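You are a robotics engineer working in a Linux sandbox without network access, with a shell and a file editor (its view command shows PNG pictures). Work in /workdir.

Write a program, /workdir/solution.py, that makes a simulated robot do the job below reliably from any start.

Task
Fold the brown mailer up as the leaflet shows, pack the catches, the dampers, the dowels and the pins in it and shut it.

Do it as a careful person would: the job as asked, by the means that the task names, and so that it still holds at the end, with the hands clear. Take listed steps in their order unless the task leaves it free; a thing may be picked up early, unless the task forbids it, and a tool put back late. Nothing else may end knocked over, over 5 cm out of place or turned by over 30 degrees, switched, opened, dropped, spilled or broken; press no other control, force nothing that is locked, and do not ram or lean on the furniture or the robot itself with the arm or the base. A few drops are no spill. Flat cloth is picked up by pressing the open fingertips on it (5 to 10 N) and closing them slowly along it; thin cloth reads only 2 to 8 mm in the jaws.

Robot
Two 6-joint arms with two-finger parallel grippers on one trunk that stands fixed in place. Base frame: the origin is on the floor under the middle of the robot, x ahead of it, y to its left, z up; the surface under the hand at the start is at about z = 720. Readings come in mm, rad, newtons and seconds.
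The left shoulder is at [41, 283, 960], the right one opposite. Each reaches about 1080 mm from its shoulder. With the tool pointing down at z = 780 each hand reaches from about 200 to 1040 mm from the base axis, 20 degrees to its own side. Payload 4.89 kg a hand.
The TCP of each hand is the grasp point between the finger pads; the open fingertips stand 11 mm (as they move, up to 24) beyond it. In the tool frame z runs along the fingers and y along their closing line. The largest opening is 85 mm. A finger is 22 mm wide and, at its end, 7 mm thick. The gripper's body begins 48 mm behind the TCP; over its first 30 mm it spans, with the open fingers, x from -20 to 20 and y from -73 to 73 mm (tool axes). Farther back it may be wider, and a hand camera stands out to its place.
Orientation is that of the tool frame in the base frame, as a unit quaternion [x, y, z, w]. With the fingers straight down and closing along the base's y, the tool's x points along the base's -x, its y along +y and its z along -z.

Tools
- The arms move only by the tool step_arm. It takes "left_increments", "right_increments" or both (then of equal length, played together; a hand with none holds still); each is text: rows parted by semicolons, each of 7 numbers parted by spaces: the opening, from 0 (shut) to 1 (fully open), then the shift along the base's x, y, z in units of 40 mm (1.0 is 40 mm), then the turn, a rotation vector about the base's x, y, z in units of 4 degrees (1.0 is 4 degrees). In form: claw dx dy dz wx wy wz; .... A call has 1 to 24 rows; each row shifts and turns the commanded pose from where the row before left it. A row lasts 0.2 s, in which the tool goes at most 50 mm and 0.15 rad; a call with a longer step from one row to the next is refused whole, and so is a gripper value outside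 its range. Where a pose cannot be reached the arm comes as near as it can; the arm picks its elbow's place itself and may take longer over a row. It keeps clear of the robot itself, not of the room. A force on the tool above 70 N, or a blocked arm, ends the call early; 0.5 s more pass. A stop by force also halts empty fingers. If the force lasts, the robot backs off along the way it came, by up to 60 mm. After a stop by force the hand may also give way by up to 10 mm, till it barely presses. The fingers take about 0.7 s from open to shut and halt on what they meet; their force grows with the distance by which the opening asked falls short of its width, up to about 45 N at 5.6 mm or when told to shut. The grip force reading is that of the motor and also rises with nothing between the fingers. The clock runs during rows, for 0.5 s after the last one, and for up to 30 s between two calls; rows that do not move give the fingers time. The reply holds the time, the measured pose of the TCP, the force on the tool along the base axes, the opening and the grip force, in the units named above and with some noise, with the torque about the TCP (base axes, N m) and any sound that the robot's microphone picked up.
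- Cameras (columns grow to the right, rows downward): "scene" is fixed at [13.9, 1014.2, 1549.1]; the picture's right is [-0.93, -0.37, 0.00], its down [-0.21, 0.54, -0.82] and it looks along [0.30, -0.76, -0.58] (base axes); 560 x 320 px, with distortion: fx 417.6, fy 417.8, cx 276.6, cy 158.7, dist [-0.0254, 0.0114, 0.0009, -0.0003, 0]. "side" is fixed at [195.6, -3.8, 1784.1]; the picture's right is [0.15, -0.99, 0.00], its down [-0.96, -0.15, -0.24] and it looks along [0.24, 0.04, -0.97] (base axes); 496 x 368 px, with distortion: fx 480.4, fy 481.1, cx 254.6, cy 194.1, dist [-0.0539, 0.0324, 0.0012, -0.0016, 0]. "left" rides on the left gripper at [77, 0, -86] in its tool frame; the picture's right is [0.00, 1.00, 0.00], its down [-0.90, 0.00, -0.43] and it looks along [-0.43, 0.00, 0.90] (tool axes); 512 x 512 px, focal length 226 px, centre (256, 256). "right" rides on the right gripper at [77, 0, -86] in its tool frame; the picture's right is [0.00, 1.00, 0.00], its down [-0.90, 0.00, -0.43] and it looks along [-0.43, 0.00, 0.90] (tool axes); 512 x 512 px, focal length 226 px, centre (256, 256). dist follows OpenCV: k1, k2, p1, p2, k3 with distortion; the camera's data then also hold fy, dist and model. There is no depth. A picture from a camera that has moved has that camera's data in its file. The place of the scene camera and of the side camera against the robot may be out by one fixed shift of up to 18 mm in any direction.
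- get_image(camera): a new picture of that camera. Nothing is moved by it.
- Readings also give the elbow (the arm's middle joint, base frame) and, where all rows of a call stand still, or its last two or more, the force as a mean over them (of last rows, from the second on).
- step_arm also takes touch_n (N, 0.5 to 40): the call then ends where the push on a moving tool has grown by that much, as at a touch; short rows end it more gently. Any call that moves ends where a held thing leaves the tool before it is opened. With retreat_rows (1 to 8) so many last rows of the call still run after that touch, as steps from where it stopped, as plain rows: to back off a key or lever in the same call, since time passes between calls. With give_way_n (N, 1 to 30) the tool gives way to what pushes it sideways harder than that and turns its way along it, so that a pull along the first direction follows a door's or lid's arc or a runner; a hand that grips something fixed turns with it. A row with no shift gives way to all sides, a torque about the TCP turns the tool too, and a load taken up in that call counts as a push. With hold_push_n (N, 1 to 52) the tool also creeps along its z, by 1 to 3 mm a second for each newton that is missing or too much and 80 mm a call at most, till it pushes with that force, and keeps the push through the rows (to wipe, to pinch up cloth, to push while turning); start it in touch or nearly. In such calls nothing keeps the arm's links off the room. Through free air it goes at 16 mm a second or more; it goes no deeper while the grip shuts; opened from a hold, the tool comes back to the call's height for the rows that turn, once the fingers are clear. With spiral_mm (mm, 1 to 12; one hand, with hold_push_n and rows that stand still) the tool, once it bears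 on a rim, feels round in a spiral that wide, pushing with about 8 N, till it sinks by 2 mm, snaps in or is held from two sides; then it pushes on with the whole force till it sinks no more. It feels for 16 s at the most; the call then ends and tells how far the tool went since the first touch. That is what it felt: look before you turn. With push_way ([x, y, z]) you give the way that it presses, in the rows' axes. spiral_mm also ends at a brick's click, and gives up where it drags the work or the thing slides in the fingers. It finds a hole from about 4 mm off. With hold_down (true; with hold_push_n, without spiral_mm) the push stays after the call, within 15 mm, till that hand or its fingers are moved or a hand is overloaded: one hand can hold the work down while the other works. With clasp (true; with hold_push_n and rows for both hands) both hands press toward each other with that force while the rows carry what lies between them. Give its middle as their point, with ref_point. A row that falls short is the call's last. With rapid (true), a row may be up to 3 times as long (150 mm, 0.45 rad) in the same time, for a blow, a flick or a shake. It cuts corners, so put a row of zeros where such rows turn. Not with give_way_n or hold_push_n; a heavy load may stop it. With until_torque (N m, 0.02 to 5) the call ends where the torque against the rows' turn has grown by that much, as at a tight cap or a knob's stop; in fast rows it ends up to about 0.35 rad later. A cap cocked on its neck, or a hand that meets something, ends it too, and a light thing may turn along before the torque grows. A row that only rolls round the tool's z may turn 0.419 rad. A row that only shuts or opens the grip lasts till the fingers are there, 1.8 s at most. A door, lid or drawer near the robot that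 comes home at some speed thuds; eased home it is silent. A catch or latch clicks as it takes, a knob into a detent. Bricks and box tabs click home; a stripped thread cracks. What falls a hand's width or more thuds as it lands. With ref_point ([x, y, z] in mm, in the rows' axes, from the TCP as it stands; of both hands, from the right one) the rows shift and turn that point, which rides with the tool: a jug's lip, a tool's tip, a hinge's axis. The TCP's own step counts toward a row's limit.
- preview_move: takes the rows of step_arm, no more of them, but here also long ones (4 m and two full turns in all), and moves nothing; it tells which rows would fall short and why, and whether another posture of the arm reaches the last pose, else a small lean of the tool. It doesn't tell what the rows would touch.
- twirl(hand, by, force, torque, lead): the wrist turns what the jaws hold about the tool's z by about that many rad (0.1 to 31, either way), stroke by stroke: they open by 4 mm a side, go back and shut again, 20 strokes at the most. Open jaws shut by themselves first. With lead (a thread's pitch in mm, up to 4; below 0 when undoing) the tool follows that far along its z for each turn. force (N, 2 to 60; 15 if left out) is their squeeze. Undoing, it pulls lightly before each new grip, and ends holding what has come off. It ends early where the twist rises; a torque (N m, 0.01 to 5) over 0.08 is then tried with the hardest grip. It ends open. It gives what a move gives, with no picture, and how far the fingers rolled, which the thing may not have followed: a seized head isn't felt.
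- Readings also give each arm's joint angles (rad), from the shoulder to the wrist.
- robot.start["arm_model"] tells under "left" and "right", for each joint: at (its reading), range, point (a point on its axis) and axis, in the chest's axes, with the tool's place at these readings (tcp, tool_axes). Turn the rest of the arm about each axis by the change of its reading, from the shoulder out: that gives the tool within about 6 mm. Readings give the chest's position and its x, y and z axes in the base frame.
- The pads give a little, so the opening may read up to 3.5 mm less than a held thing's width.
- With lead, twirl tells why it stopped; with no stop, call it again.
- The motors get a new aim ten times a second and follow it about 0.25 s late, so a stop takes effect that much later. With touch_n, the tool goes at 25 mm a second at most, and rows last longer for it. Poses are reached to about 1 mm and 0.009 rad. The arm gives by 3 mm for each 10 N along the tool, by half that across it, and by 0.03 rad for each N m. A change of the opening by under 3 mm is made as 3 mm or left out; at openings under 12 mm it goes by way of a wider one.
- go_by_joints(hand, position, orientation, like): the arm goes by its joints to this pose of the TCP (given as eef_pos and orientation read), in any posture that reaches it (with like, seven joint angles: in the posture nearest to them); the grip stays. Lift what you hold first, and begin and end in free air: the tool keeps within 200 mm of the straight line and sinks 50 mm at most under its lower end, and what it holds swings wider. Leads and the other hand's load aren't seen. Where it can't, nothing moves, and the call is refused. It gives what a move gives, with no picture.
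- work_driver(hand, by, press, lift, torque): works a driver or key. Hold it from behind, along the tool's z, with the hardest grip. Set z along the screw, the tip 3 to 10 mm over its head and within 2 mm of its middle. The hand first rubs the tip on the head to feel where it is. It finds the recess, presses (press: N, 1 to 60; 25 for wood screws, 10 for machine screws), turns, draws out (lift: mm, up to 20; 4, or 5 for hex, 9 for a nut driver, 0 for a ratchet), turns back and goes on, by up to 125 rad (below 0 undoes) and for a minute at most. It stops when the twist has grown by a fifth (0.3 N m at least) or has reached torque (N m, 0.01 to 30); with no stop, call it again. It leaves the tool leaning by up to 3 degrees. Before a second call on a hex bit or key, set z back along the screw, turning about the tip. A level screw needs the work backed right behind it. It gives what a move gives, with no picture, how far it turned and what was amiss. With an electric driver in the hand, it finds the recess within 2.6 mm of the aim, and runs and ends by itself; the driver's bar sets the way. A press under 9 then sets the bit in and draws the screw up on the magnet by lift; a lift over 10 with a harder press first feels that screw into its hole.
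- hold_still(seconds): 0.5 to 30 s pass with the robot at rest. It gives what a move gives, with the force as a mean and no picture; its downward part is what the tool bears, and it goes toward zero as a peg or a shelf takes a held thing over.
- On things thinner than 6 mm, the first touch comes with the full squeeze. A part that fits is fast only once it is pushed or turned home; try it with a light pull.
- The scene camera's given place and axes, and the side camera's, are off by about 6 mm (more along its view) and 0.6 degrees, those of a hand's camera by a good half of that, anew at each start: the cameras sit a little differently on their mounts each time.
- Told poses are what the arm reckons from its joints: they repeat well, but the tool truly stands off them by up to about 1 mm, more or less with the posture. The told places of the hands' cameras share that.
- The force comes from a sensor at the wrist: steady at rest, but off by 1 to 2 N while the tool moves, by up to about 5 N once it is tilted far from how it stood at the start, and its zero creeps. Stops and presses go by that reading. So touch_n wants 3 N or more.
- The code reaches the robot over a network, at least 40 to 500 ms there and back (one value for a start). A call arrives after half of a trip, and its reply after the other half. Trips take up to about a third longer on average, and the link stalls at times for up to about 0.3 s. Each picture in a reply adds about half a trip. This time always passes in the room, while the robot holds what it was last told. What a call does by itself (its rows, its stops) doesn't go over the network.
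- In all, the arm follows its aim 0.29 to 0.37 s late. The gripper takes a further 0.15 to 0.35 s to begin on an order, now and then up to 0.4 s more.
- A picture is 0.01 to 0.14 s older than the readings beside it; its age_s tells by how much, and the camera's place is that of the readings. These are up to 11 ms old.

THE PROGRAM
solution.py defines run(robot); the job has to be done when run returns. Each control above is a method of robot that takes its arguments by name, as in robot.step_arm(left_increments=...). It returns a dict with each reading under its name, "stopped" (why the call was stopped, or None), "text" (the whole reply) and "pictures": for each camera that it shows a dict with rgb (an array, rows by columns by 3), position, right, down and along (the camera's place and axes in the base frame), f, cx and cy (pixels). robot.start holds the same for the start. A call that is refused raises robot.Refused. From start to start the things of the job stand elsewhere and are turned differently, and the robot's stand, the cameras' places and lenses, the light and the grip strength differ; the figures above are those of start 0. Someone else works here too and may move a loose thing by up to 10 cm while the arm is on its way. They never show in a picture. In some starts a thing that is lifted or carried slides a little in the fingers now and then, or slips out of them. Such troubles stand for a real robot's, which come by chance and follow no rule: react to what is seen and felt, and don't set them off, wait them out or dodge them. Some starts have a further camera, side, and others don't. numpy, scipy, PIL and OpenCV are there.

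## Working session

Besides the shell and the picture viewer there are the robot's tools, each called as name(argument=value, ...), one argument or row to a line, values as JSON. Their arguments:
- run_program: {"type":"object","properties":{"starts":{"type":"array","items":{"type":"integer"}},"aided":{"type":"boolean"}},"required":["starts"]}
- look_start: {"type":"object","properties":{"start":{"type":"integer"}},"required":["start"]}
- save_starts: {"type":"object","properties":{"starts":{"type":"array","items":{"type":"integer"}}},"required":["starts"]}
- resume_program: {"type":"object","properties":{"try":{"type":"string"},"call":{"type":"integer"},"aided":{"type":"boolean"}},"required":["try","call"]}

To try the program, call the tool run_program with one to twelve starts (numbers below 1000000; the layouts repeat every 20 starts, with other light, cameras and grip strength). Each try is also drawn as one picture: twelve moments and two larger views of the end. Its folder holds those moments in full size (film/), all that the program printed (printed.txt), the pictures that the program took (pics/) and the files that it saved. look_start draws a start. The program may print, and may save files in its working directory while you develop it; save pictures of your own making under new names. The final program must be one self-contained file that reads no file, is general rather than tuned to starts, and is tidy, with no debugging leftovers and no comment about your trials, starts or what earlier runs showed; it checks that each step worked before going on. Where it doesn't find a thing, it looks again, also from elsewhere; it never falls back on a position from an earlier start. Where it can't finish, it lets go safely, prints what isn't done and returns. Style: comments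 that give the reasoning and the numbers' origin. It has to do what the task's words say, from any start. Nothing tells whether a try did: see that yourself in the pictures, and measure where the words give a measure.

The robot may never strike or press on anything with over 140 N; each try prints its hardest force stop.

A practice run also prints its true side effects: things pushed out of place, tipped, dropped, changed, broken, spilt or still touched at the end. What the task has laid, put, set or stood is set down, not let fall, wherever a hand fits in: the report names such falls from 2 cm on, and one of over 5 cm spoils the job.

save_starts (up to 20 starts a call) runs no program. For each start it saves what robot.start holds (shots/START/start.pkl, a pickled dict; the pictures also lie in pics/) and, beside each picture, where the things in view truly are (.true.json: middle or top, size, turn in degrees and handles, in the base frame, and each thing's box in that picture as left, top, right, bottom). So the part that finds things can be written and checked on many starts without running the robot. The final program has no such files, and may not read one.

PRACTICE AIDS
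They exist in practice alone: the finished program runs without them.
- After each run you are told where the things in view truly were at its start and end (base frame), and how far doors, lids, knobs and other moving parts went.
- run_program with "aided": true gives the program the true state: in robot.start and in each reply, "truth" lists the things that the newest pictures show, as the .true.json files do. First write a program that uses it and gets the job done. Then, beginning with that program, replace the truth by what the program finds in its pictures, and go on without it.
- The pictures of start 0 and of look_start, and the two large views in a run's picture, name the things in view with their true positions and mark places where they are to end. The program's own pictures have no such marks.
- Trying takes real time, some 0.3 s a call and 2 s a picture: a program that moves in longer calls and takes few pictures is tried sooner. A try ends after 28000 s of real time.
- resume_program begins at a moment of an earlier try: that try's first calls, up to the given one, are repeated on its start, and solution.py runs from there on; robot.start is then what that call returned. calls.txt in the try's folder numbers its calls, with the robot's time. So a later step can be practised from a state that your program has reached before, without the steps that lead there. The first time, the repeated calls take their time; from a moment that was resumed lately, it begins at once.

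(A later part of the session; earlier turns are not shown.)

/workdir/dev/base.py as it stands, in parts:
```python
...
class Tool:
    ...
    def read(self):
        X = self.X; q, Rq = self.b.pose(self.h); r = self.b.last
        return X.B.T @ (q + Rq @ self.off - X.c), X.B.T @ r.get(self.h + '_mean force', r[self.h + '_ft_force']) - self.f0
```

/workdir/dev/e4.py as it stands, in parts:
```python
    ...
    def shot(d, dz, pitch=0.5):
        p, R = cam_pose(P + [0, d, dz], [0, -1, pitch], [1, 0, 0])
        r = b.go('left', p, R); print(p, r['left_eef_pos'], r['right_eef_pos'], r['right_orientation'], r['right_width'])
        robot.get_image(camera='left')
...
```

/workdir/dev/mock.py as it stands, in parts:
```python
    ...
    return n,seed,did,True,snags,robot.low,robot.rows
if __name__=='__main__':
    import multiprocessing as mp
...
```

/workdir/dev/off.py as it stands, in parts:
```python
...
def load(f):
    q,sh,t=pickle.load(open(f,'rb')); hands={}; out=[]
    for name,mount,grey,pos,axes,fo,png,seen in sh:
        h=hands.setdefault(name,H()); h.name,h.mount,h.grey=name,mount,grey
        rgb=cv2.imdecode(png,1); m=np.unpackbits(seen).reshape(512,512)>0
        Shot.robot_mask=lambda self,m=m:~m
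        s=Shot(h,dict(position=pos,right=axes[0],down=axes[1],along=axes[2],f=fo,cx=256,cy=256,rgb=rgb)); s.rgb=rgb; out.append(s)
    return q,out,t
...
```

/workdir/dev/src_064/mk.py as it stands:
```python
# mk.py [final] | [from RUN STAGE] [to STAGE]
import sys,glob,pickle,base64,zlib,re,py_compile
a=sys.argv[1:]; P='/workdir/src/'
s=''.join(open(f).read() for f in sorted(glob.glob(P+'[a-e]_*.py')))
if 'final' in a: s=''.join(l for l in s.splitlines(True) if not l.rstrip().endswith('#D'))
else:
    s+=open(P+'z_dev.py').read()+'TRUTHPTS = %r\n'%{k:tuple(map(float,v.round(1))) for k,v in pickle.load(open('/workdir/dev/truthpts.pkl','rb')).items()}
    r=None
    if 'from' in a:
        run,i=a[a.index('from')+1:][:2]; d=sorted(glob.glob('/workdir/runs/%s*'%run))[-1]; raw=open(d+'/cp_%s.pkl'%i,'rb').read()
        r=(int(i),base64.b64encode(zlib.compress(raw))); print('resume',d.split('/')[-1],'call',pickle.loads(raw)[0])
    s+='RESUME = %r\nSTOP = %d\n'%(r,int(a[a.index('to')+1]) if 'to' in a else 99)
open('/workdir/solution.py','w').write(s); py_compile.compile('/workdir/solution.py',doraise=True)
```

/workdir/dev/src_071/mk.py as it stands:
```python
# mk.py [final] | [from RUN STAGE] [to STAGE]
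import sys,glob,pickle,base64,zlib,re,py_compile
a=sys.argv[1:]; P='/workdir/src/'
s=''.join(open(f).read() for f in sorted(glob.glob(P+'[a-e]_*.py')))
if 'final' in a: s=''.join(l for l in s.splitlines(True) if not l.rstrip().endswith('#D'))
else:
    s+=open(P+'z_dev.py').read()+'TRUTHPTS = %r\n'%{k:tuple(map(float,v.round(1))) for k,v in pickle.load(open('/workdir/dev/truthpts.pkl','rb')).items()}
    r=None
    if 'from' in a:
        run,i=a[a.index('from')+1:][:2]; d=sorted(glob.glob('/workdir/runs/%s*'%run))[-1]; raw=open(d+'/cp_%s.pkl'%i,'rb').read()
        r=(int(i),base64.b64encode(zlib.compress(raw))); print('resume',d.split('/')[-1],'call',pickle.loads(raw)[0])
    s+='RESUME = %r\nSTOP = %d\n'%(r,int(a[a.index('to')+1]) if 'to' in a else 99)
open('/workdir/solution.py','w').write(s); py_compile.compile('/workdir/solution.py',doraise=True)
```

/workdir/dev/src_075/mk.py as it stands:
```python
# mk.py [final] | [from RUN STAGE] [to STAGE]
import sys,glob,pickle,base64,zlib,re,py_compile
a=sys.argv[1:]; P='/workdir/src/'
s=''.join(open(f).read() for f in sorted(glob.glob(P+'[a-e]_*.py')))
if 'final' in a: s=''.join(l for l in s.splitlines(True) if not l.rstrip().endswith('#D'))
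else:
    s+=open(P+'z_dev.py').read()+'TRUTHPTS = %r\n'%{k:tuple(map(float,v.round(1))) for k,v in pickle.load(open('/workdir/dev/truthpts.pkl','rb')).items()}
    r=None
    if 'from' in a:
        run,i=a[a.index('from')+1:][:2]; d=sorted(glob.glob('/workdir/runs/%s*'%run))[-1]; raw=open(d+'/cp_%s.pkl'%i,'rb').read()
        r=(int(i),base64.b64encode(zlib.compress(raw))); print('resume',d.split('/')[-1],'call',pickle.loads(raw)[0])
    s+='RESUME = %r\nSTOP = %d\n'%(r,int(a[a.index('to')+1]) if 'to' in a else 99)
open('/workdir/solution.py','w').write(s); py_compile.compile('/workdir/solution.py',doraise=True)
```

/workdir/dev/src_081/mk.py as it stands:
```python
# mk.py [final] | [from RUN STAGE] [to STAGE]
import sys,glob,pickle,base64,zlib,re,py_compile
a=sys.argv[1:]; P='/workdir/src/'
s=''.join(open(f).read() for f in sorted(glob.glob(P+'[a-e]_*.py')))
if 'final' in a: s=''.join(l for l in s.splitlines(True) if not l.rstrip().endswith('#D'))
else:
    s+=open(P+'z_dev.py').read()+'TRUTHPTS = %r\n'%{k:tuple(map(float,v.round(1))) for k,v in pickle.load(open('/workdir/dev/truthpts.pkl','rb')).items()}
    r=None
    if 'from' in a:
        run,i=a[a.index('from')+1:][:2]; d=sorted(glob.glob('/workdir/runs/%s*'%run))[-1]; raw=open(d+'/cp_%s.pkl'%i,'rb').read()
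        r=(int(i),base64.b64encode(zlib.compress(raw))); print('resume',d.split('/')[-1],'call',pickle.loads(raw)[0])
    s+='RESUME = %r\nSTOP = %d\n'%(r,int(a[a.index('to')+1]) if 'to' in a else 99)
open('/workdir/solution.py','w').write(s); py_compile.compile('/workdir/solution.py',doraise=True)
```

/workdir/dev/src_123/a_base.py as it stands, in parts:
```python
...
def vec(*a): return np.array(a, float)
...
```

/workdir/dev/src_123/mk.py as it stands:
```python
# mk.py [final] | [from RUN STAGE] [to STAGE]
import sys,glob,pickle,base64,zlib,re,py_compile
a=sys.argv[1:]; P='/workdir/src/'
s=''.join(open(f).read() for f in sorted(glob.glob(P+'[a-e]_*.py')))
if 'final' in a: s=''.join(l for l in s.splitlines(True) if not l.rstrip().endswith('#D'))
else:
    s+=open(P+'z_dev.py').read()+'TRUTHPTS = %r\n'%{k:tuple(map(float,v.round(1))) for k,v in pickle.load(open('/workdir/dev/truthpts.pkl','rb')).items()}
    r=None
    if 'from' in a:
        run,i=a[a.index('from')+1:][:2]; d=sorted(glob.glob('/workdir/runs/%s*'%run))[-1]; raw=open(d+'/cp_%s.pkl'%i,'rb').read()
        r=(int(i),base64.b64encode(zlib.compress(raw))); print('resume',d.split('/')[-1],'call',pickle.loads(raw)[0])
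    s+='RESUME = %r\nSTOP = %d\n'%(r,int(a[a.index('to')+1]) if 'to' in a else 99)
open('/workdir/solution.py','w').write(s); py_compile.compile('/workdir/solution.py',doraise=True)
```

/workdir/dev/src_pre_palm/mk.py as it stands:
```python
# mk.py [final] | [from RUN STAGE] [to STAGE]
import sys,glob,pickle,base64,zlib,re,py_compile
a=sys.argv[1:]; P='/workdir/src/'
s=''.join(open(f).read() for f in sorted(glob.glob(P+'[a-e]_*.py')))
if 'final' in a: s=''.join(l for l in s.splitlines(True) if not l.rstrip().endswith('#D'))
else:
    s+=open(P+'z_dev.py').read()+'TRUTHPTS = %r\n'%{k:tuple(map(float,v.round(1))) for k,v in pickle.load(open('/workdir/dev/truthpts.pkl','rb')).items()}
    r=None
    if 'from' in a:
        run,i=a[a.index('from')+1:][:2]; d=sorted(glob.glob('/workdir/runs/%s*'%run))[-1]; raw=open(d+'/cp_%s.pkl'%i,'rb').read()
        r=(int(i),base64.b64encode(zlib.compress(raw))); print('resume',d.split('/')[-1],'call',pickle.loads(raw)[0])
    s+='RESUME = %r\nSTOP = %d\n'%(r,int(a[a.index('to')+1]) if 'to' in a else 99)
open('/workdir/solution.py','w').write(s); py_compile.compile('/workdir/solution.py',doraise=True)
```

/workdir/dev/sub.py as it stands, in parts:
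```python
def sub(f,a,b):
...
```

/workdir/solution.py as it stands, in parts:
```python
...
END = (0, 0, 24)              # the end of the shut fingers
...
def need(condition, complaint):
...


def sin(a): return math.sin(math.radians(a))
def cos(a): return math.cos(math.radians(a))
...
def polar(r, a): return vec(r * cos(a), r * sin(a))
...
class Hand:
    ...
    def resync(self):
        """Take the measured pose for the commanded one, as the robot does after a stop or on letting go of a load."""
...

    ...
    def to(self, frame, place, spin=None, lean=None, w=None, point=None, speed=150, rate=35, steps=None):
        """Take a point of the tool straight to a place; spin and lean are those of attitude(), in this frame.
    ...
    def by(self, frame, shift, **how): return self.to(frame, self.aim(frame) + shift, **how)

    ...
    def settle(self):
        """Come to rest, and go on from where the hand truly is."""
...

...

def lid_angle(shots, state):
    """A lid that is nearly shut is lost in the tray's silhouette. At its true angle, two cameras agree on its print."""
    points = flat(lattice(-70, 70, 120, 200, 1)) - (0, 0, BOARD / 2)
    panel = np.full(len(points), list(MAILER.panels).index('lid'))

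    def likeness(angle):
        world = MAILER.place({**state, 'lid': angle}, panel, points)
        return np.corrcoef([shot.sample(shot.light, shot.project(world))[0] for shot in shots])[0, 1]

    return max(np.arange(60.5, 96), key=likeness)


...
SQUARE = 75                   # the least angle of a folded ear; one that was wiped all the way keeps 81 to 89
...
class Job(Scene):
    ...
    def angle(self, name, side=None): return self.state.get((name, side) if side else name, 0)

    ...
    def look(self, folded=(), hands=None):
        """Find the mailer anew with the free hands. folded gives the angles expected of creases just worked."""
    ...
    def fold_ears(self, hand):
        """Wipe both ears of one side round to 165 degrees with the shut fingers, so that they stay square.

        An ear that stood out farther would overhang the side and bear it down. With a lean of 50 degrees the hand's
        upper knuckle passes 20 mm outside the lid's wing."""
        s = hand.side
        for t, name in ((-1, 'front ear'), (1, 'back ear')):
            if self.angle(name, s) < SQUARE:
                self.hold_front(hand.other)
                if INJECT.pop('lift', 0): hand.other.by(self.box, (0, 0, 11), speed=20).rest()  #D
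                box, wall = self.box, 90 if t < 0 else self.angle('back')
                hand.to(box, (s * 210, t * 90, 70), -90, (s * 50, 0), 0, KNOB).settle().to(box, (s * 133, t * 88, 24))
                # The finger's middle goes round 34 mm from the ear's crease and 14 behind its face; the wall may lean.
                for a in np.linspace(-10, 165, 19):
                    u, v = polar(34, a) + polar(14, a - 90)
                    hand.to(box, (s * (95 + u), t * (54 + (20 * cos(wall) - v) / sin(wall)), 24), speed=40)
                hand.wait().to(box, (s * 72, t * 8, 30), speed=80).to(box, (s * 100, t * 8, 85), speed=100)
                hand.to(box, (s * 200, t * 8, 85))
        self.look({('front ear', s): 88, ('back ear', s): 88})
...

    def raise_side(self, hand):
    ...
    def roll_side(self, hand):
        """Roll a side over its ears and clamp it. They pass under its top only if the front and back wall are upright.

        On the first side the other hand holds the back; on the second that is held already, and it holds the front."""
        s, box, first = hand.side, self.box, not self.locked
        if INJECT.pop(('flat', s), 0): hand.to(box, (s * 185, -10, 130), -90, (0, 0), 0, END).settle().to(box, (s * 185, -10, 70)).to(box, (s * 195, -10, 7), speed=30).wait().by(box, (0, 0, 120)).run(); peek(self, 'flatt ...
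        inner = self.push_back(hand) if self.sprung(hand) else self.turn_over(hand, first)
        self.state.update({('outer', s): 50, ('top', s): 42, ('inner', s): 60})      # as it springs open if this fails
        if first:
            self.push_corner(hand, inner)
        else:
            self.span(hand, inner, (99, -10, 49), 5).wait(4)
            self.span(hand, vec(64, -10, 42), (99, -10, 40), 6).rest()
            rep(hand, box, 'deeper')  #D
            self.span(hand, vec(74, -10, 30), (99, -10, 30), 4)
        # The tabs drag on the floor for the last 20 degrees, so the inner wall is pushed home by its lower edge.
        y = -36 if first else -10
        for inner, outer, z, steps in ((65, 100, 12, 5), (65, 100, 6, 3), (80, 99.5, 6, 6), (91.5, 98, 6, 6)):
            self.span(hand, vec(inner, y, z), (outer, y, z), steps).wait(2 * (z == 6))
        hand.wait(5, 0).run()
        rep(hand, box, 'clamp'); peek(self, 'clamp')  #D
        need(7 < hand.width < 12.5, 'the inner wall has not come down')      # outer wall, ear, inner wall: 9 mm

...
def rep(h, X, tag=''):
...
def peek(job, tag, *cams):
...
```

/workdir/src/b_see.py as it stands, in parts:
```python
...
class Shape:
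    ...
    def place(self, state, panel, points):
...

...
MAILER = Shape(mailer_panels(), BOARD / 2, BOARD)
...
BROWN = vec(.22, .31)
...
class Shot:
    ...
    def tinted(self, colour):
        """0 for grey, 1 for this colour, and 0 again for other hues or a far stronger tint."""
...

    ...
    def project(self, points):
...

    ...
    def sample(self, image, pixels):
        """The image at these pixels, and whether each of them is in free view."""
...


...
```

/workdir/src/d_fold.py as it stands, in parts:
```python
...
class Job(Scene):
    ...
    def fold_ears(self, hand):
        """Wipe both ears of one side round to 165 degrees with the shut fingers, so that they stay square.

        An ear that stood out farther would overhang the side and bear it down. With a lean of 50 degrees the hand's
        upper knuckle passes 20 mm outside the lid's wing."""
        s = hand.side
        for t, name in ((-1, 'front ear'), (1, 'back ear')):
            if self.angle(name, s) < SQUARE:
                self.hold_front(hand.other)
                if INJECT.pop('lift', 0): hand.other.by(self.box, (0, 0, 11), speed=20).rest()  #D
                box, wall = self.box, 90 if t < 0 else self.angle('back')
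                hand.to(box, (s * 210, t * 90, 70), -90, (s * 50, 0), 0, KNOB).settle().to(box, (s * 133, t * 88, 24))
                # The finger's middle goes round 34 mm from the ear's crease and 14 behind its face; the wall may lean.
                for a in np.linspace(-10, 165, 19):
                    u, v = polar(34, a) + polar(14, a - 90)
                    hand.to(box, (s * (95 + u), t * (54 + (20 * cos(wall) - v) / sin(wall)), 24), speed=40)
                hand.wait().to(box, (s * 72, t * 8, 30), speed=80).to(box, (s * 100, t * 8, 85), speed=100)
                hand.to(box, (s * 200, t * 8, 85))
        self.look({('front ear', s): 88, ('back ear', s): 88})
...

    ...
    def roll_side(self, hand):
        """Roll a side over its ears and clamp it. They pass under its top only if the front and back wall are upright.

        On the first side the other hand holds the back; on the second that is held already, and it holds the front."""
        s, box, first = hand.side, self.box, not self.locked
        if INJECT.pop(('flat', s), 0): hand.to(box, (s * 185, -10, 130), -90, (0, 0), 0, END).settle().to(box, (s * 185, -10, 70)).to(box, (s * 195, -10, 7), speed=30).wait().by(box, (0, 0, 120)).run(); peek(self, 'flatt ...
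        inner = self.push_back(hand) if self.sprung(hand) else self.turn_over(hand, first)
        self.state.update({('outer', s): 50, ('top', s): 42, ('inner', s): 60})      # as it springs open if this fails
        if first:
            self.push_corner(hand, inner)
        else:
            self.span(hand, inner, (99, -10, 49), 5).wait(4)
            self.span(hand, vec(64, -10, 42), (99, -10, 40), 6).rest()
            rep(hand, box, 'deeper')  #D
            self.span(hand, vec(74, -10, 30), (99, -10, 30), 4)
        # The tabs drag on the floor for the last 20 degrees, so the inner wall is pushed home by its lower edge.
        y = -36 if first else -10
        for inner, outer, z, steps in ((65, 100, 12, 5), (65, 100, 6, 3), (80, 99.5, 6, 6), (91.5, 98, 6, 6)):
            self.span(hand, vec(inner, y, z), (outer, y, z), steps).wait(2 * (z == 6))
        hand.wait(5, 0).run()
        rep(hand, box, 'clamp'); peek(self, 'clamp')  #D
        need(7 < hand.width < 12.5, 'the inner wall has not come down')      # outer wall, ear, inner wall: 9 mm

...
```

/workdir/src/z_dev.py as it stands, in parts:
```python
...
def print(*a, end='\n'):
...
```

View /tmp/w.png

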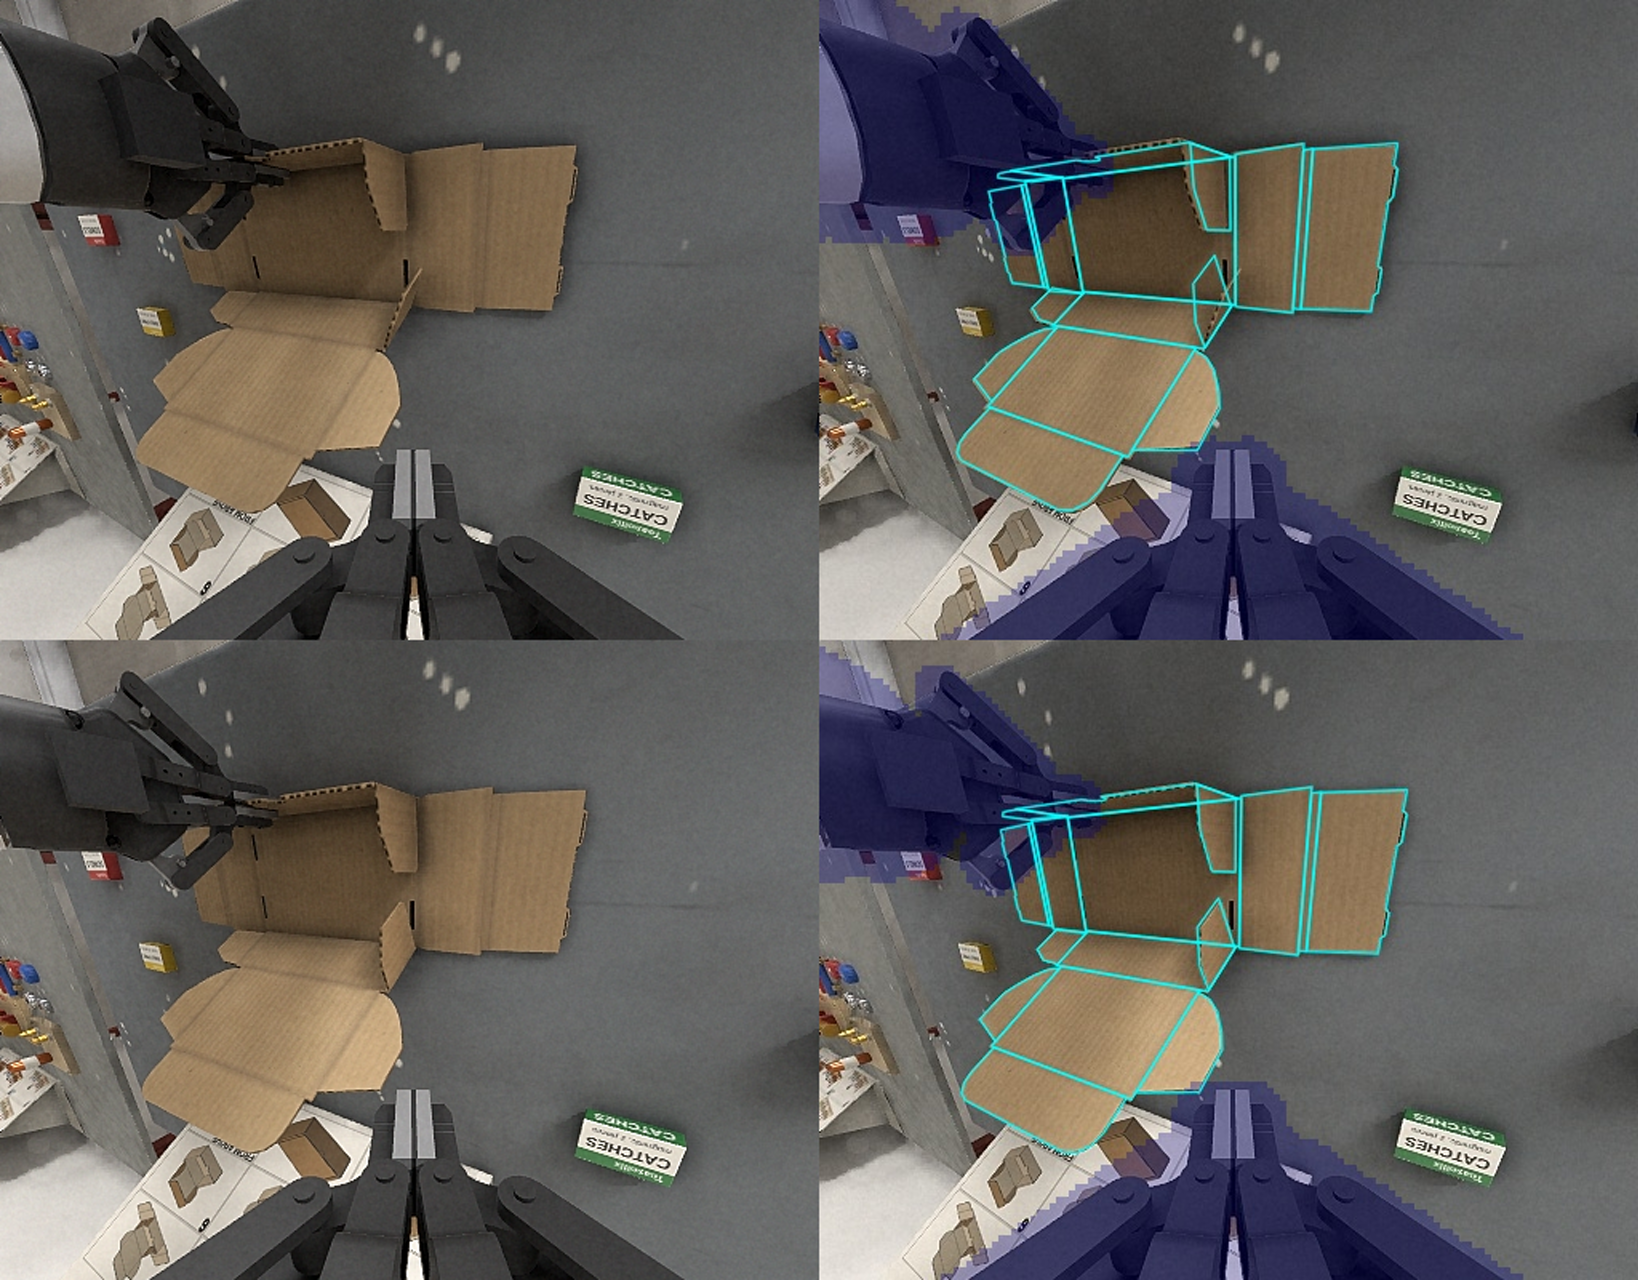

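```bash
cd /workdir && cat > dev/earscan.py <<'EOF'
import glob,pickle,numpy as np,cv2,types,sys
src=''.join(open(f).read() for f in sorted(glob.glob('/workdir/src/[ab]_*.py')))
exec(''.join(l for l in src.splitlines(True) if not l.rstrip().endswith('#D')))
def mk(t):
    name,mount,grey,pos,axes,f,png,seen=t
    sh=object.__new__(Shot); rgb0=cv2.imdecode(png,1)
    sh.hand=types.SimpleNamespace(mount=mount,name=name); sh.position,sh.axes,sh.f=pos,axes,f; sh.centre=vec(255.5,255.5); sh.size=(512,512)
    sh.seen=np.unpackbits(seen)[:512*512].reshape(512,512)>0
    rgb=cv2.GaussianBlur(rgb0.astype('f4'),(0,0),.6)+2
    r,g,b=cv2.split(np.log(rgb/grey)); sh.colour,sh.light=np.dstack([r-g,g-b]),np.minimum(np.minimum(r,g),b); sh.card=sh.tinted(BROWN); sh.rgb=rgb0; sh.green=g.astype('f4')
    return sh
def ear_angle(shot,state,name,full=False):
    light=shot.green
    rough=cv2.GaussianBlur(np.abs(light-cv2.GaussianBlur(light,(0,0),2)),(0,0),1.5)
    i=list(MAILER.panels).index(name)
    k=(MAILER.rim_panel==i)&(np.abs(MAILER.rim[:,0])>108)&(np.abs(MAILER.rim[:,1])>85)
    A=np.arange(20,111,2.)
    sc=[np.log(shot.sample(rough,shot.project(MAILER.place({**state,name:a},MAILER.rim_panel[k],MAILER.rim[k])))[0]).mean() for a in A]
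    return (A,np.array(sc)) if full else A[np.argmax(sc)]
if __name__=='__main__':
  rows=[]
  for f in sorted(glob.glob('/workdir/runs/*/fit_*.pkl')):
    try: q,shots,tr=pickle.load(open(f,'rb'))
    except Exception: continue
    if len(shots)!=1 or len(shots[0])!=8: continue
    s=-1 if shots[0][0]=='left' else 1
    if q.get(('front ear',s),0)<40 or q.get(('outer',s),0)>15: continue
    sh=mk(shots[0]); out=[]
    for n in ('front ear','back ear'):
        t=tr.get('brown mailer %s %s'%('left' if s<0 else 'right',n))
        A,sc=ear_angle(sh,q,(n,s),True); e=A[sc.argmax()]
        out+=[t['now'] if t else np.nan,e,sc[A>=76].max()-sc[A<=70].max()]
    rows.append((f,out))
  o=np.array([r[1] for r in rows]); print(len(o))
  np.set_printoptions(suppress=True,precision=2)
  for j in (0,3): print('err pct',np.nanpercentile(o[:,j+1]-o[:,j],[0,5,50,95,100]),'est',np.percentile(o[:,j+1],[0,5,50,95,100]),'margin',np.percentile(o[:,j+2],[0,5,50]))
  for f,r in rows:
    if min(r[2],r[5])<.25 or min(r[0],r[3])<80: print(f[14:],np.array(r))
EOF
python3 dev/earscan.py | head -60
```

```text
114
err pct [-65.2    0.13   2.5    8.51  17.  ] est [ 20.   79.3  88.   94.  106. ] margin [-0.42  0.92  1.42]
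err pct [-37.8   -0.75   1.3    3.24   4.3 ] est [48. 74. 86. 90. 94.] margin [-1.58  0.04  0.36]
046_start15/fit_086.pkl [76.8  78.    0.8  74.1  76.    0.07]
046_start15/fit_099.pkl [79.5  82.    1.07 72.8  74.    0.35]
051_start0/fit_104.pkl [77.1  80.    1.24 72.5  76.    0.33]
051_start0/fit_117.pkl [77.7  80.    1.11   nan 76.    0.52]
055_start21/fit_066.pkl [78.9  80.    1.19 71.8  74.    0.06]
055_start21/fit_079.pkl [77.4  80.    1.01 68.9  70.   -0.63]
055_start23/fit_089.pkl [76.8  78.    1.12 72.6  74.    0.3 ]
055_start23/fit_102.pkl [79.9  82.    0.99 72.5  74.    0.21]
055_start27/fit_101.pkl [77.4  76.    0.72 72.6  74.    0.18]
055_start27/fit_114.pkl [77.1  78.    0.73 72.9  74.    0.27]
055_start34/fit_107.pkl [77.5  88.    1.24 71.6  74.    0.01]
055_start34/fit_120.pkl [77.2  78.    0.95   nan 74.    0.17]
058_start21/fit_069.pkl [82.9  84.    1.78 79.6  82.    0.11]
058_start21/fit_082.pkl [83.4  86.    1.38 79.8  82.    0.91]
058_start23/fit_089.pkl [83.6  86.    1.63 79.9  82.    0.34]
058_start23/fit_102.pkl [85.1  88.    0.93 78.7  80.    0.87]
058_start27/fit_091.pkl [85.2  86.    1.74 80.   82.    0.22]
058_start27/fit_104.pkl [85.5  88.    1.04 79.4  80.    0.57]
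058_start27/fit_112.pkl [85.5  88.    0.85 79.4  80.    0.49]
058_start27/fit_144.pkl [85.   86.    1.84 79.8  80.    0.3 ]
058_start27/fit_152.pkl [84.9  84.    1.73 79.8  80.    0.36]
058_start29/fit_088.pkl [85.1  88.    1.41 79.5  80.    0.32]
058_start29/fit_101.pkl [85.2  86.    1.46 78.8  80.    0.4 ]
058_start32/fit_090.pkl [83.8  84.    1.97 79.8  82.    0.29]
058_start32/fit_103.pkl [84.1  86.    1.36 83.2  84.    0.23]
058_start35/fit_089.pkl [84.2  86.    1.68 78.8  80.    0.24]
058_start35/fit_102.pkl [85.4  88.    1.32 80.7  80.    0.16]
060_start39/fit_109.pkl [ 86.7  100.     1.46  83.2   86.     0.25]
060_start39/fit_122.pkl [86.1  90.    1.21 84.9  86.    0.23]
061_start26/fit_081.pkl [88.5  90.    1.74 85.6  88.    0.16]
061_start26/fit_115.pkl [88.4  90.    1.76 85.4  86.    0.11]
061_start39/fit_122.pkl [86.4  90.    1.42 87.4  88.    0.09]
062_start24/fit_122.pkl [85.2  20.   -0.42 85.   58.   -1.58]
062_start26/fit_091.pkl [87.5  90.    1.74 84.6  86.    0.2 ]
064_start49/fit_099.pkl [85.8  86.    1.38 86.4  88.    0.17]
064_start50/fit_092.pkl [87.1  88.    1.97 86.4  88.    0.19]
071_start66/fit_081.pkl [85.6  86.    1.78 88.2  90.    0.19]
077_start119/fit_124.pkl [87.3  90.    1.46 85.1  86.    0.25]
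122_start141/fit_069.pkl [85.5  86.    1.72 84.8  86.    0.22]
122_start3/fit_091.pkl [87.   90.    1.12 86.9  90.    0.15]
131_start3/fit_093.pkl [ 87.   104.     1.13  86.7   90.     0.21]
133_start174/fit_120.pkl [85.3  88.    1.21 85.8  48.   -0.03]
134_start174/fit_101.pkl [87.7  98.    1.59 60.8  62.   -1.51]
134_start174/fit_127.pkl [85.8  88.    1.19 85.6  48.   -0.13]
```

```bash
cd /workdir && grep -B2 -A3 "^#122" runs/062_start24/log.txt | cut -c1-170; sed -i 's/light=shot.green/light=shot.light/; s/    return (A,np.array(sc)) if full/    sc=np.array(sc)-.015*np.abs(A-86)\n    return (A,np.array(sc)) if full/; s/if min(r\[2\],r\[5\])<.25 or min(r\[0\],r\[3\])<80/if min(r[0],r[3])<70 or min(r[0],r[3])>80 and min(r[2],r[5])<.35/' dev/earscan.py && python3 dev/earscan.py | head -40
```

```text
  l  [0.8 0.2 0.4] F [ 0. -1. -1.] 3.2
NOTE #117 ['r4 (left hand): the held thing left the tool]
#122 look [491.2  15.  -90.4] ag 0.53 [ 1.8 -2.8  0.1] Li-9 Ro34 | FW90 RIW7 ROW28 RWT14
#122 look [ 554.5   41.  -118.1] ag 0.23 [-24.8  60.3 -27.6]  
SNAG raising the right side: the mailer is not where and as it should be.
#127 snag 6 [-18.5   1.8   0. ] 
#134 look [497.8  13.  -90.1] ag 0.77 [-0.  -1.2 -0.1] Fr67 Rbe80 
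114
err pct [-11.2    0.06   2.5    7.26  17.  ] est [ 74.  80.  88.  94. 106.] margin [0.04 1.16 1.94]
err pct [-27.    -0.29   1.3    3.2    5.3 ] est [58. 74. 86. 90. 94.] margin [-1.31  0.3   1.32]
055_start21/fit_079.pkl [77.4  80.    1.22 68.9  70.   -0.53]
062_start24/fit_122.pkl [85.2  74.    0.04 85.   58.   -1.29]
134_start174/fit_101.pkl [87.7  96.    1.74 60.8  62.   -1.31]
```

```bash
cd /workdir && python3 - <<'EOF'
exec(open('/workdir/dev/sub.py').read())
sub('b','''def lid_angle(shots, state):
''','''def ear_angle(shot, state, name):
    """An ear that stands before other board adds nothing to the silhouette, but its cut edge shows the dark flutes."""
    rough = cv2.GaussianBlur(np.abs(shot.light - cv2.GaussianBlur(shot.light, (0, 0), 2)), (0, 0), 1.5)
    top = (MAILER.rim_panel == list(MAILER.panels).index(name)) & (np.abs(MAILER.rim[:, :2]) > (108, 85)).all(1)

    def worth(angle):
        edge = MAILER.place({**state, name: angle}, MAILER.rim_panel[top], MAILER.rim[top])
        # The floor's slots are rough too, so each degree from the expected angle costs 1.5 per cent.
        return np.log(shot.sample(rough, shot.project(edge))[0] + 1e-4).mean() - .015 * abs(angle - state[name])

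    return max(range(20, 111, 2), key=worth)


def lid_angle(shots, state):
''')
sub('d','''                # The finger's middle goes round 34 mm from the ear's crease and 14 behind its face; the wall may lean.
                for a in np.linspace(-10, 165, 19):
                    u, v = polar(34, a) + polar(14, a - 90)
                    hand.to(box, (s * (95 + u), t * (54 + (20 * cos(wall) - v) / sin(wall)), 24), speed=40)
''','''                # The finger's middle goes round 34 mm from the ear's crease and 14 behind its face.
                # The ear of a leaning wall rises as it turns, and the finger with it, or it would slip underneath.
                for a in np.linspace(-10, 165, 19):
                    u, v = polar(34, a) + polar(14, a - 90)
                    z = 24 + max(v, 0) * cos(wall) * (not INJECT.get('low'))
                    hand.to(box, (s * (95 + u), t * (54 + ((z - 4) * cos(wall) - v) / sin(wall)), z), speed=40)
''')
sub('d','''        self.look({('front ear', s): 88, ('back ear', s): 88})
        need(min(self.angle('front ear', s), self.angle('back ear', s)) >= SQUARE, 'an ear is not folded in')
''','''        ears = ('front ear', s), ('back ear', s)
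        shot = self.look(dict.fromkeys(ears, 88), [hand])[0]
        self.state.update({ear: ear_angle(shot, self.state, ear) for ear in ears})
        print('ears', *map(self.angle, ears))  #D
        need(min(map(self.angle, ears)) >= SQUARE, 'an ear is not folded in')
''')
EOF
python3 src/mk.py from 132_start174 3 to 4 && cat >> solution.py <<'EOF'
_restore = restore
def restore(job):
    k = _restore(job)
    for h in job.hands: h.resync()
    job.right.by(job.box, (0, 0, -.7))
    job.state = {**job.stand.state, 'front': 90}
    job.look({'back': 65})
    job.state['back'] = 62
    INJECT['low'] = LOW
    return k
LOW = 1
EOF
```

```text
resume 132_start174 call 98
```

resume_program(
  try="124_start174",
  call=93,
  aided=true,
)

```text
start 174: the program ran to its end; ended at 263 s after 9 calls; force stops 0; side effects: wr box front is still touched; picture: runs/135_start174/film.png
truly, at the start (base frame, mm): brown mailer middle [490.0, 51.0, 721.0], turned 32.0 degrees; catches middle [653.0, 255.0, 729.0], turned -97.0 degrees; brown mailer inside top [488.0, 55.0, 723.0], turned 32.0 degrees; dampers middle [553.0, 400.0, 729.0], turned 102.0 degrees; dowels middle [391.0, -332.0, 729.0], turned -75.0 degrees; pins middle [543.0, -248.0, 729.0], turned -6.0 degrees; brown mailer right lid wing middle [496.0, 245.0, 721.0], turned to 0.0 degrees (shut 90.0, open 0.0); mailer leaflet middle [844.0, -23.0, 853.0], turned -90.0 degrees; brown mailer right back ear middle [549.0, 182.0, 721.0], turned to 0.0 degrees (shut 90.0, open 0.0); brown mailer right inner wall middle [649.0, 150.0, 721.0], turned to 0.0 degrees (shut 90.0, open 0.0); brown mailer right wall top middle [624.0, 134.0, 721.0], turned to 0.0 degrees (shut 90.0, open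 0.0); brown mailer right outer wall middle [597.0, 117.0, 721.0], turned to -0.0 degrees (shut 90.0, open 0.0); brown mailer front wall middle [533.0, -18.0, 721.0], turned to 0.0 degrees (shut 90.0, open 0.0); brown mailer left front ear middle [432.0, -79.0, 721.0], turned to -0.0 degrees (shut 90.0, open 0.0); brown mailer tuck flap middle [365.0, 253.0, 721.0], turned to -0.0 degrees (shut 90.0, open 0.0); brown mailer lid middle [405.0, 188.0, 721.0], turned to -0.0 degrees (shut 90.0, open 0.0)
truly, at the end (base frame, mm): brown mailer middle [470.0, -3.0, 728.0], turned -90.0 degrees; catches middle [659.0, 287.0, 729.0], turned -90.0 degrees; brown mailer inside top [474.0, -3.0, 729.0], turned -90.0 degrees; dampers middle [553.0, 400.0, 729.0], turned 102.0 degrees; dowels middle [459.0, -413.0, 729.0], turned -90.0 degrees; pins middle [579.0, -333.0, 729.0], turned -90.0 degrees; brown mailer front wall middle [416.0, -2.0, 758.0], turned to 86.7 degrees (shut 90.0, open 0.0); brown mailer right front ear middle [416.0, -121.0, 761.0], turned to -0.2 degrees (shut 90.0, open 0.0); brown mailer left front ear middle [440.0, 94.0, 753.0], turned to 87.1 degrees (shut 90.0, open 0.0); brown mailer right outer wall middle [470.0, -129.0, 733.0], turned to 0.4 degrees (shut 90.0, open 0.0); brown mailer back wall middle [540.0, -3.0, 748.0], turned to 58.5 degrees (shut 90.0, open 0.0); brown mailer right wall top middle [470.0, -160.0, 734.0], turned to 0.1 degrees (shut 90.0, open 0.0); brown mailer right back ear middle [539.0, -121.0, 751.0], turned to 0.0 degrees (shut 90.0, open 0.0); brown mailer left back ear middle [519.0, 95.0, 756.0], turned to 84.3 degrees (shut 90.0, open 0.0); brown mailer left outer wall middle [470.0, 123.0, 724.0], turned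 to 2.1 degrees (shut 90.0, open 0.0); brown mailer left lid wing middle [585.0, 107.0, 810.0], turned to 0.1 degrees (shut 90.0, open 0.0)
truly, parts that move: brown mailer right lid wing turns from 90 (shut) to 0 (open) degrees: 0 at the start, 0 to 0 on the way, 0 at the end; brown mailer right back ear turns from 90 (shut) to 0 (open) degrees: 0 at the start, 0 to 0 on the way, 0 at the end; brown mailer right inner wall turns from 90 (shut) to 0 (open) degrees: 0 at the start, 0 to 0 on the way, -0 at the end; brown mailer right wall top turns from 90 (shut) to 0 (open) degrees: 0 at the start, 0 to 0.1 on the way, 0.1 at the end; brown mailer right outer wall turns from 90 (shut) to 0 (open) degrees: -0 at the start, -0 to 0.4 on the way, 0.4 at the end; brown mailer front wall turns from 90 (shut) to 0 (open) degrees: 0 at the start, 0 to 86.7 on the way, 86.7 at the end; brown mailer left front ear turns from 90 (shut) to 0 (open) degrees: -0 at the start, -0 to 166.6 on the way, 87.1 at the end; brown mailer tuck flap turns from 90 (shut) to 0 (open) degrees: -0 at the start, -0 to -0 on the way, -0 at the end
```

```bash
cd /workdir && cat $(ls -d runs/* | tail -1)/log.txt | grep -v "^  [lr] " | cut -c1-200; sed -i 's/^LOW = 1/LOW = 0/' solution.py
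```

```text
#101 look [468.5  -0.9 -89.9] ag 0.88 [-0.2 -1.4 -0. ] Ba54 | BW59 FW84
== 3 folding the left ears at call 101
#107 look [469.3  -2.6 -89.9] ag 0.76 [-0.7 -0.6  0. ] Lfe90 Lbe90 Lw-6 Rbe7 | LBE84 LFE87
ears 94 84
== 4 folding the right ears at call 107
```

resume_program(
  try="124_start174",
  call=93,
  aided=true,
)

```text
start 174: the program ran to its end; ended at 263 s after 9 calls; force stops 0; side effects: wr box front is still touched; picture: runs/136_start174/film.png
truly, at the start (base frame, mm): brown mailer middle [490.0, 51.0, 721.0], turned 32.0 degrees; catches middle [653.0, 255.0, 729.0], turned -97.0 degrees; brown mailer inside top [488.0, 55.0, 723.0], turned 32.0 degrees; dampers middle [553.0, 400.0, 729.0], turned 102.0 degrees; dowels middle [391.0, -332.0, 729.0], turned -75.0 degrees; pins middle [543.0, -248.0, 729.0], turned -6.0 degrees; brown mailer right lid wing middle [496.0, 245.0, 721.0], turned to 0.0 degrees (shut 90.0, open 0.0); mailer leaflet middle [844.0, -23.0, 853.0], turned -90.0 degrees; brown mailer right back ear middle [549.0, 182.0, 721.0], turned to 0.0 degrees (shut 90.0, open 0.0); brown mailer right inner wall middle [649.0, 150.0, 721.0], turned to 0.0 degrees (shut 90.0, open 0.0); brown mailer right wall top middle [624.0, 134.0, 721.0], turned to 0.0 degrees (shut 90.0, open 0.0); brown mailer right outer wall middle [597.0, 117.0, 721.0], turned to -0.0 degrees (shut 90.0, open 0.0); brown mailer front wall middle [533.0, -18.0, 721.0], turned to 0.0 degrees (shut 90.0, open 0.0); brown mailer left front ear middle [432.0, -79.0, 721.0], turned to -0.0 degrees (shut 90.0, open 0.0); brown mailer tuck flap middle [365.0, 253.0, 721.0], turned to -0.0 degrees (shut 90.0, open 0.0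); brown mailer lid middle [405.0, 188.0, 721.0], turned to -0.0 degrees (shut 90.0, open 0.0)
truly, at the end (base frame, mm): brown mailer middle [470.0, -3.0, 728.0], turned -90.0 degrees; catches middle [659.0, 287.0, 729.0], turned -90.0 degrees; brown mailer inside top [474.0, -3.0, 729.0], turned -90.0 degrees; dampers middle [553.0, 400.0, 729.0], turned 102.0 degrees; dowels middle [459.0, -413.0, 729.0], turned -90.0 degrees; pins middle [579.0, -333.0, 729.0], turned -90.0 degrees; brown mailer front wall middle [416.0, -2.0, 758.0], turned to 86.6 degrees (shut 90.0, open 0.0); brown mailer right front ear middle [416.0, -121.0, 761.0], turned to -0.2 degrees (shut 90.0, open 0.0); brown mailer left front ear middle [440.0, 94.0, 754.0], turned to 87.2 degrees (shut 90.0, open 0.0); brown mailer right outer wall middle [470.0, -129.0, 732.0], turned to 0.4 degrees (shut 90.0, open 0.0); brown mailer back wall middle [540.0, -2.0, 748.0], turned to 57.8 degrees (shut 90.0, open 0.0); brown mailer right wall top middle [470.0, -160.0, 734.0], turned to 0.1 degrees (shut 90.0, open 0.0); brown mailer right back ear middle [539.0, -121.0, 750.0], turned to 0.0 degrees (shut 90.0, open 0.0); brown mailer left back ear middle [520.0, 95.0, 756.0], turned to 83.7 degrees (shut 90.0, open 0.0); brown mailer left outer wall middle [470.0, 123.0, 724.0], turned to 2.0 degrees (shut 90.0, open 0.0); brown mailer left lid wing middle [587.0, 107.0, 810.0], turned to 0.1 degrees (shut 90.0, open 0.0)
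truly, parts that move: brown mailer right lid wing turns from 90 (shut) to 0 (open) degrees: 0 at the start, 0 to 0 on the way, 0 at the end; brown mailer right back ear turns from 90 (shut) to 0 (open) degrees: 0 at the start, 0 to 0 on the way, 0 at the end; brown mailer right inner wall turns from 90 (shut) to 0 (open) degrees: 0 at the start, 0 to 0 on the way, -0 at the end; brown mailer right wall top turns from 90 (shut) to 0 (open) degrees: 0 at the start, 0 to 0.1 on the way, 0.1 at the end; brown mailer right outer wall turns from 90 (shut) to 0 (open) degrees: -0 at the start, -0 to 0.4 on the way, 0.4 at the end; brown mailer front wall turns from 90 (shut) to 0 (open) degrees: 0 at the start, 0 to 86.6 on the way, 86.6 at the end; brown mailer left front ear turns from 90 (shut) to 0 (open) degrees: -0 at the start, -0 to 166.7 on the way, 87.2 at the end; brown mailer tuck flap turns from 90 (shut) to 0 (open) degrees: -0 at the start, -0 to -0 on the way, -0 at the end
```

```bash
cd /workdir && cat $(ls -d runs/* | tail -1)/log.txt | grep -v "^  [lr] " | cut -c1-200
```

```text
#101 look [468.5  -0.9 -89.9] ag 0.88 [-0.2 -1.4 -0. ] Ba54 | BW59 FW84
== 3 folding the left ears at call 101
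#107 look [469.3  -2.2 -89.9] ag 0.75 [-0.9 -0.6 -0. ] Lfe90 Lbe90 Rbe7 | LBE84 LFE87
ears 94 84
== 4 folding the right ears at call 107
```

```bash
cd /workdir && python3 - <<'EOF'
exec(open('/workdir/dev/sub.py').read())
sub('d'," * (not INJECT.get('low'))","")
sub('d',"hand.to(box, (s * 185, -10, 130), -90, (0, 0), 0, END).settle().to(box, (s * 185, -10, 70)).to(box, (s * 195, -10, 7), speed=30)","hand.to(box, (s * 148, -10, 130), -90, (s * 10, 0), 0, END).settle().to(box, (s * 148, -10, 55)).to(box, (s * 148, -10, 5), speed=20)")
EOF
python3 src/mk.py from 122_start3 7 to 8 && echo "INJECT.update({('flat', -1): 1})" >> solution.py
```

```text
resume 122_start3 call 131
```

resume_program(
  try="122_start3",
  call=131,
  aided=true,
)

```text
start 3: the program ran to its end; ended at 582 s after 86 calls; force stops 0; side effects: wr box front is still touched; picture: runs/137_start3/film.png
truly, at the start (base frame, mm): brown mailer middle [453.0, -140.0, 721.0], turned -45.0 degrees; catches middle [408.0, 297.0, 729.0], turned -27.0 degrees; brown mailer inside top [455.0, -137.0, 723.0], turned -45.0 degrees; dampers middle [530.0, 266.0, 729.0], turned 44.0 degrees; dowels middle [493.0, -481.0, 729.0], turned -1.0 degrees; pins middle [392.0, -318.0, 729.0], turned -58.0 degrees; brown mailer right front ear middle [480.0, -280.0, 721.0], turned to -0.0 degrees (shut 90.0, open 0.0); brown mailer right wall top middle [564.0, -250.0, 721.0], turned to 0.0 degrees (shut 90.0, open 0.0); brown mailer right inner wall middle [585.0, -272.0, 721.0], turned to 0.0 degrees (shut 90.0, open 0.0); brown mailer right outer wall middle [542.0, -229.0, 721.0], turned to -0.0 degrees (shut 90.0, open 0.0); brown mailer tuck flap middle [620.0, 29.0,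 721.0], turned to -0.0 degrees (shut 90.0, open 0.0); brown mailer right back ear middle [593.0, -166.0, 721.0], turned to 0.0 degrees (shut 90.0, open 0.0); brown mailer front wall middle [395.0, -197.0, 721.0], turned to 0.0 degrees (shut 90.0, open 0.0); brown mailer lid middle [567.0, -25.0, 721.0], turned to -0.0 degrees (shut 90.0, open 0.0); brown mailer left lid wing middle [491.0, 51.0, 721.0], turned to 0.0 degrees (shut 90.0, open 0.0); brown mailer right lid wing middle [643.0, -100.0, 721.0], turned to 0.0 degrees (shut 90.0, open 0.0)
truly, at the end (base frame, mm): brown mailer middle [477.0, -3.0, 722.0], turned -91.0 degrees; catches middle [474.0, 425.0, 729.0], turned -89.0 degrees; brown mailer inside top [481.0, -3.0, 723.0], turned -91.0 degrees; dampers middle [595.0, 325.0, 729.0], turned 90.0 degrees; dowels middle [493.0, -481.0, 729.0], turned -1.0 degrees; pins middle [578.0, -394.0, 729.0], turned -90.0 degrees; brown mailer front wall middle [423.0, -2.0, 749.0], turned to 90.0 degrees (shut 90.0, open 0.0); brown mailer right inner wall middle [475.0, -94.0, 750.0], turned to 91.8 degrees (shut 90.0, open 0.0); brown mailer right wall top middle [475.0, -98.0, 777.0], turned to 87.4 degrees (shut 90.0, open 0.0); brown mailer right outer wall middle [475.0, -101.0, 749.0], turned to 89.5 degrees (shut 90.0, open 0.0); brown mailer right back ear middle [506.0, -99.0, 748.0], turned to 89.5 degrees (shut 90.0, open 0.0); brown mailer back wall middle [531.0, -4.0, 749.0], turned to 89.5 degrees (shut 90.0, open 0.0); brown mailer lid middle [531.0, -4.0, 829.0], turned to 0.5 degrees (shut 90.0, open 0.0); brown mailer left front ear middle [448.0, 93.0, 748.0], turned to 89.5 degrees (shut 90.0, open 0.0); brown mailer right lid wing middle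 [529.0, -111.0, 830.0], turned to 0.1 degrees (shut 90.0, open 0.0); brown mailer left inner wall middle [479.0, 88.0, 749.0], turned to 86.0 degrees (shut 90.0, open 0.0)
truly, parts that move: brown mailer right front ear turns from 90 (shut) to 0 (open) degrees: -0 at the start, -0.1 to 166.1 on the way, 89.5 at the end; brown mailer right wall top turns from 90 (shut) to 0 (open) degrees: 0 at the start, 0 to 99.4 on the way, 87.4 at the end; brown mailer right inner wall turns from 90 (shut) to 0 (open) degrees: 0 at the start, 0 to 108.9 on the way, 91.8 at the end; brown mailer right outer wall turns from 90 (shut) to 0 (open) degrees: -0 at the start, -0 to 90.5 on the way, 89.5 at the end; brown mailer tuck flap turns from 90 (shut) to 0 (open) degrees: -0 at the start, -0.8 to 0.1 on the way, -0.7 at the end; brown mailer right back ear turns from 90 (shut) to 0 (open) degrees: 0 at the start, 0 to 164.2 on the way, 89.5 at the end; brown mailer front wall turns from 90 (shut) to 0 (open) degrees: 0 at the start, 0 to 90.1 on the way, 90 at the end; brown mailer lid turns from 90 (shut) to 0 (open) degrees: -0 at the start, -0.5 to 3.2 on the way, 0.5 at the end
```

```bash
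cd /workdir && cat $(ls -d runs/* | tail -1)/log.txt | grep -v "^  [lr] " | cut -c1-200
```

```text
== 7 locking the sides at call 132
sag 58.5
#142 look [477.3  -3.4 -90.9] ag 0.97 [0.4 0.3 0.1] Fr66 Ba88 Lfe88 Lbe85 Lo43 Rfe88 Rbe87 Ro41 | BW88 LBE87 LFE87 LIW4 LWT6 RIW4
#150 deeper  [-0.9  0.7  0.4] FW87 RBE90 RFE90 RIW20 ROW90 RWT99
#155 clamp  [-0.9  0.7  0.4] FW82 RIW109 RWT71
#162 tilted  [-1.2  1.6  0.5] FW89 LOW39 RIW102 RWT78
NOTE #163 ['heard: click, click']
#165 palm  [-0.9  0.9  0.2] RIW98 RWT83
#171 top  [-0.3  0.6 -0.1] RIW94 RWT86
#176 top  [-0.2  0.4 -0.4] RIW92 RWT88
#178 look [477.1  -3.8 -91.3] ag 0.96 [ 0.7 -0.8 -0.3]  
#183 look [478.1  -4.5 -91.5] ag 0.94 [ 1.4  0.2 -0.4]  
#189 flattened  [-1.9 -2.1  0.9] 
#197 clamp  [-0.6 -2.2  0.5] LBE90 LFE90 LIW108 LOW90 LWT73
NOTE #199 ['heard: click, click']
#201 tilted  [-0.1  0.6 -1. ] LIW98 LWT82
#204 palm  [-0.4 -0.2 -0.7] LIW97 LWT84
#210 top  [-1.4 -1.2  0.4] LIW86 LWT93
#215 top  [-1.3 -1.1  0.5] 
#217 look [476.6  -3.9 -91.5] ag 0.92 [ 0.9 -0.4 -0.4]  
== 8 packing the catches at call 217
```

```bash
cd /workdir && python3 - <<'EOF'
import re
exec(open('/workdir/dev/sub.py').read())
s=open('/workdir/src/d_fold.py').read()
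s=''.join(l for l in s.splitlines(True) if "INJECT.pop(('flat'" not in l and "INJECT.pop('lift'" not in l)
open('/workdir/src/d_fold.py','w').write(s)
sub('d','''        s, box, first = hand.side, self.box, not self.locked
''','''        s, box, first = hand.side, self.box, not self.locked
        if INJECT.pop(('miss', s), 0): self.rolled.add(s); self.state.update({('outer', s): 50, ('top', s): 42, ('inner', s): 60}); need(False, 'injected miss')  #D
''')
sub('d','''        rep(hand, box, 'clamp'); peek(self, 'clamp')  #D
''','''        rep(hand, box, 'clamp'); peek(self, 'clamp'); need(not INJECT.pop(('spring', s), 0), 'injected spring')  #D
''')
EOF
python3 src/mk.py from 122_start3 7 to 8 && echo "INJECT.update({('miss', -1): 1, ('spring', 1): 1})" >> solution.py
```

```text
resume 122_start3 call 131
```

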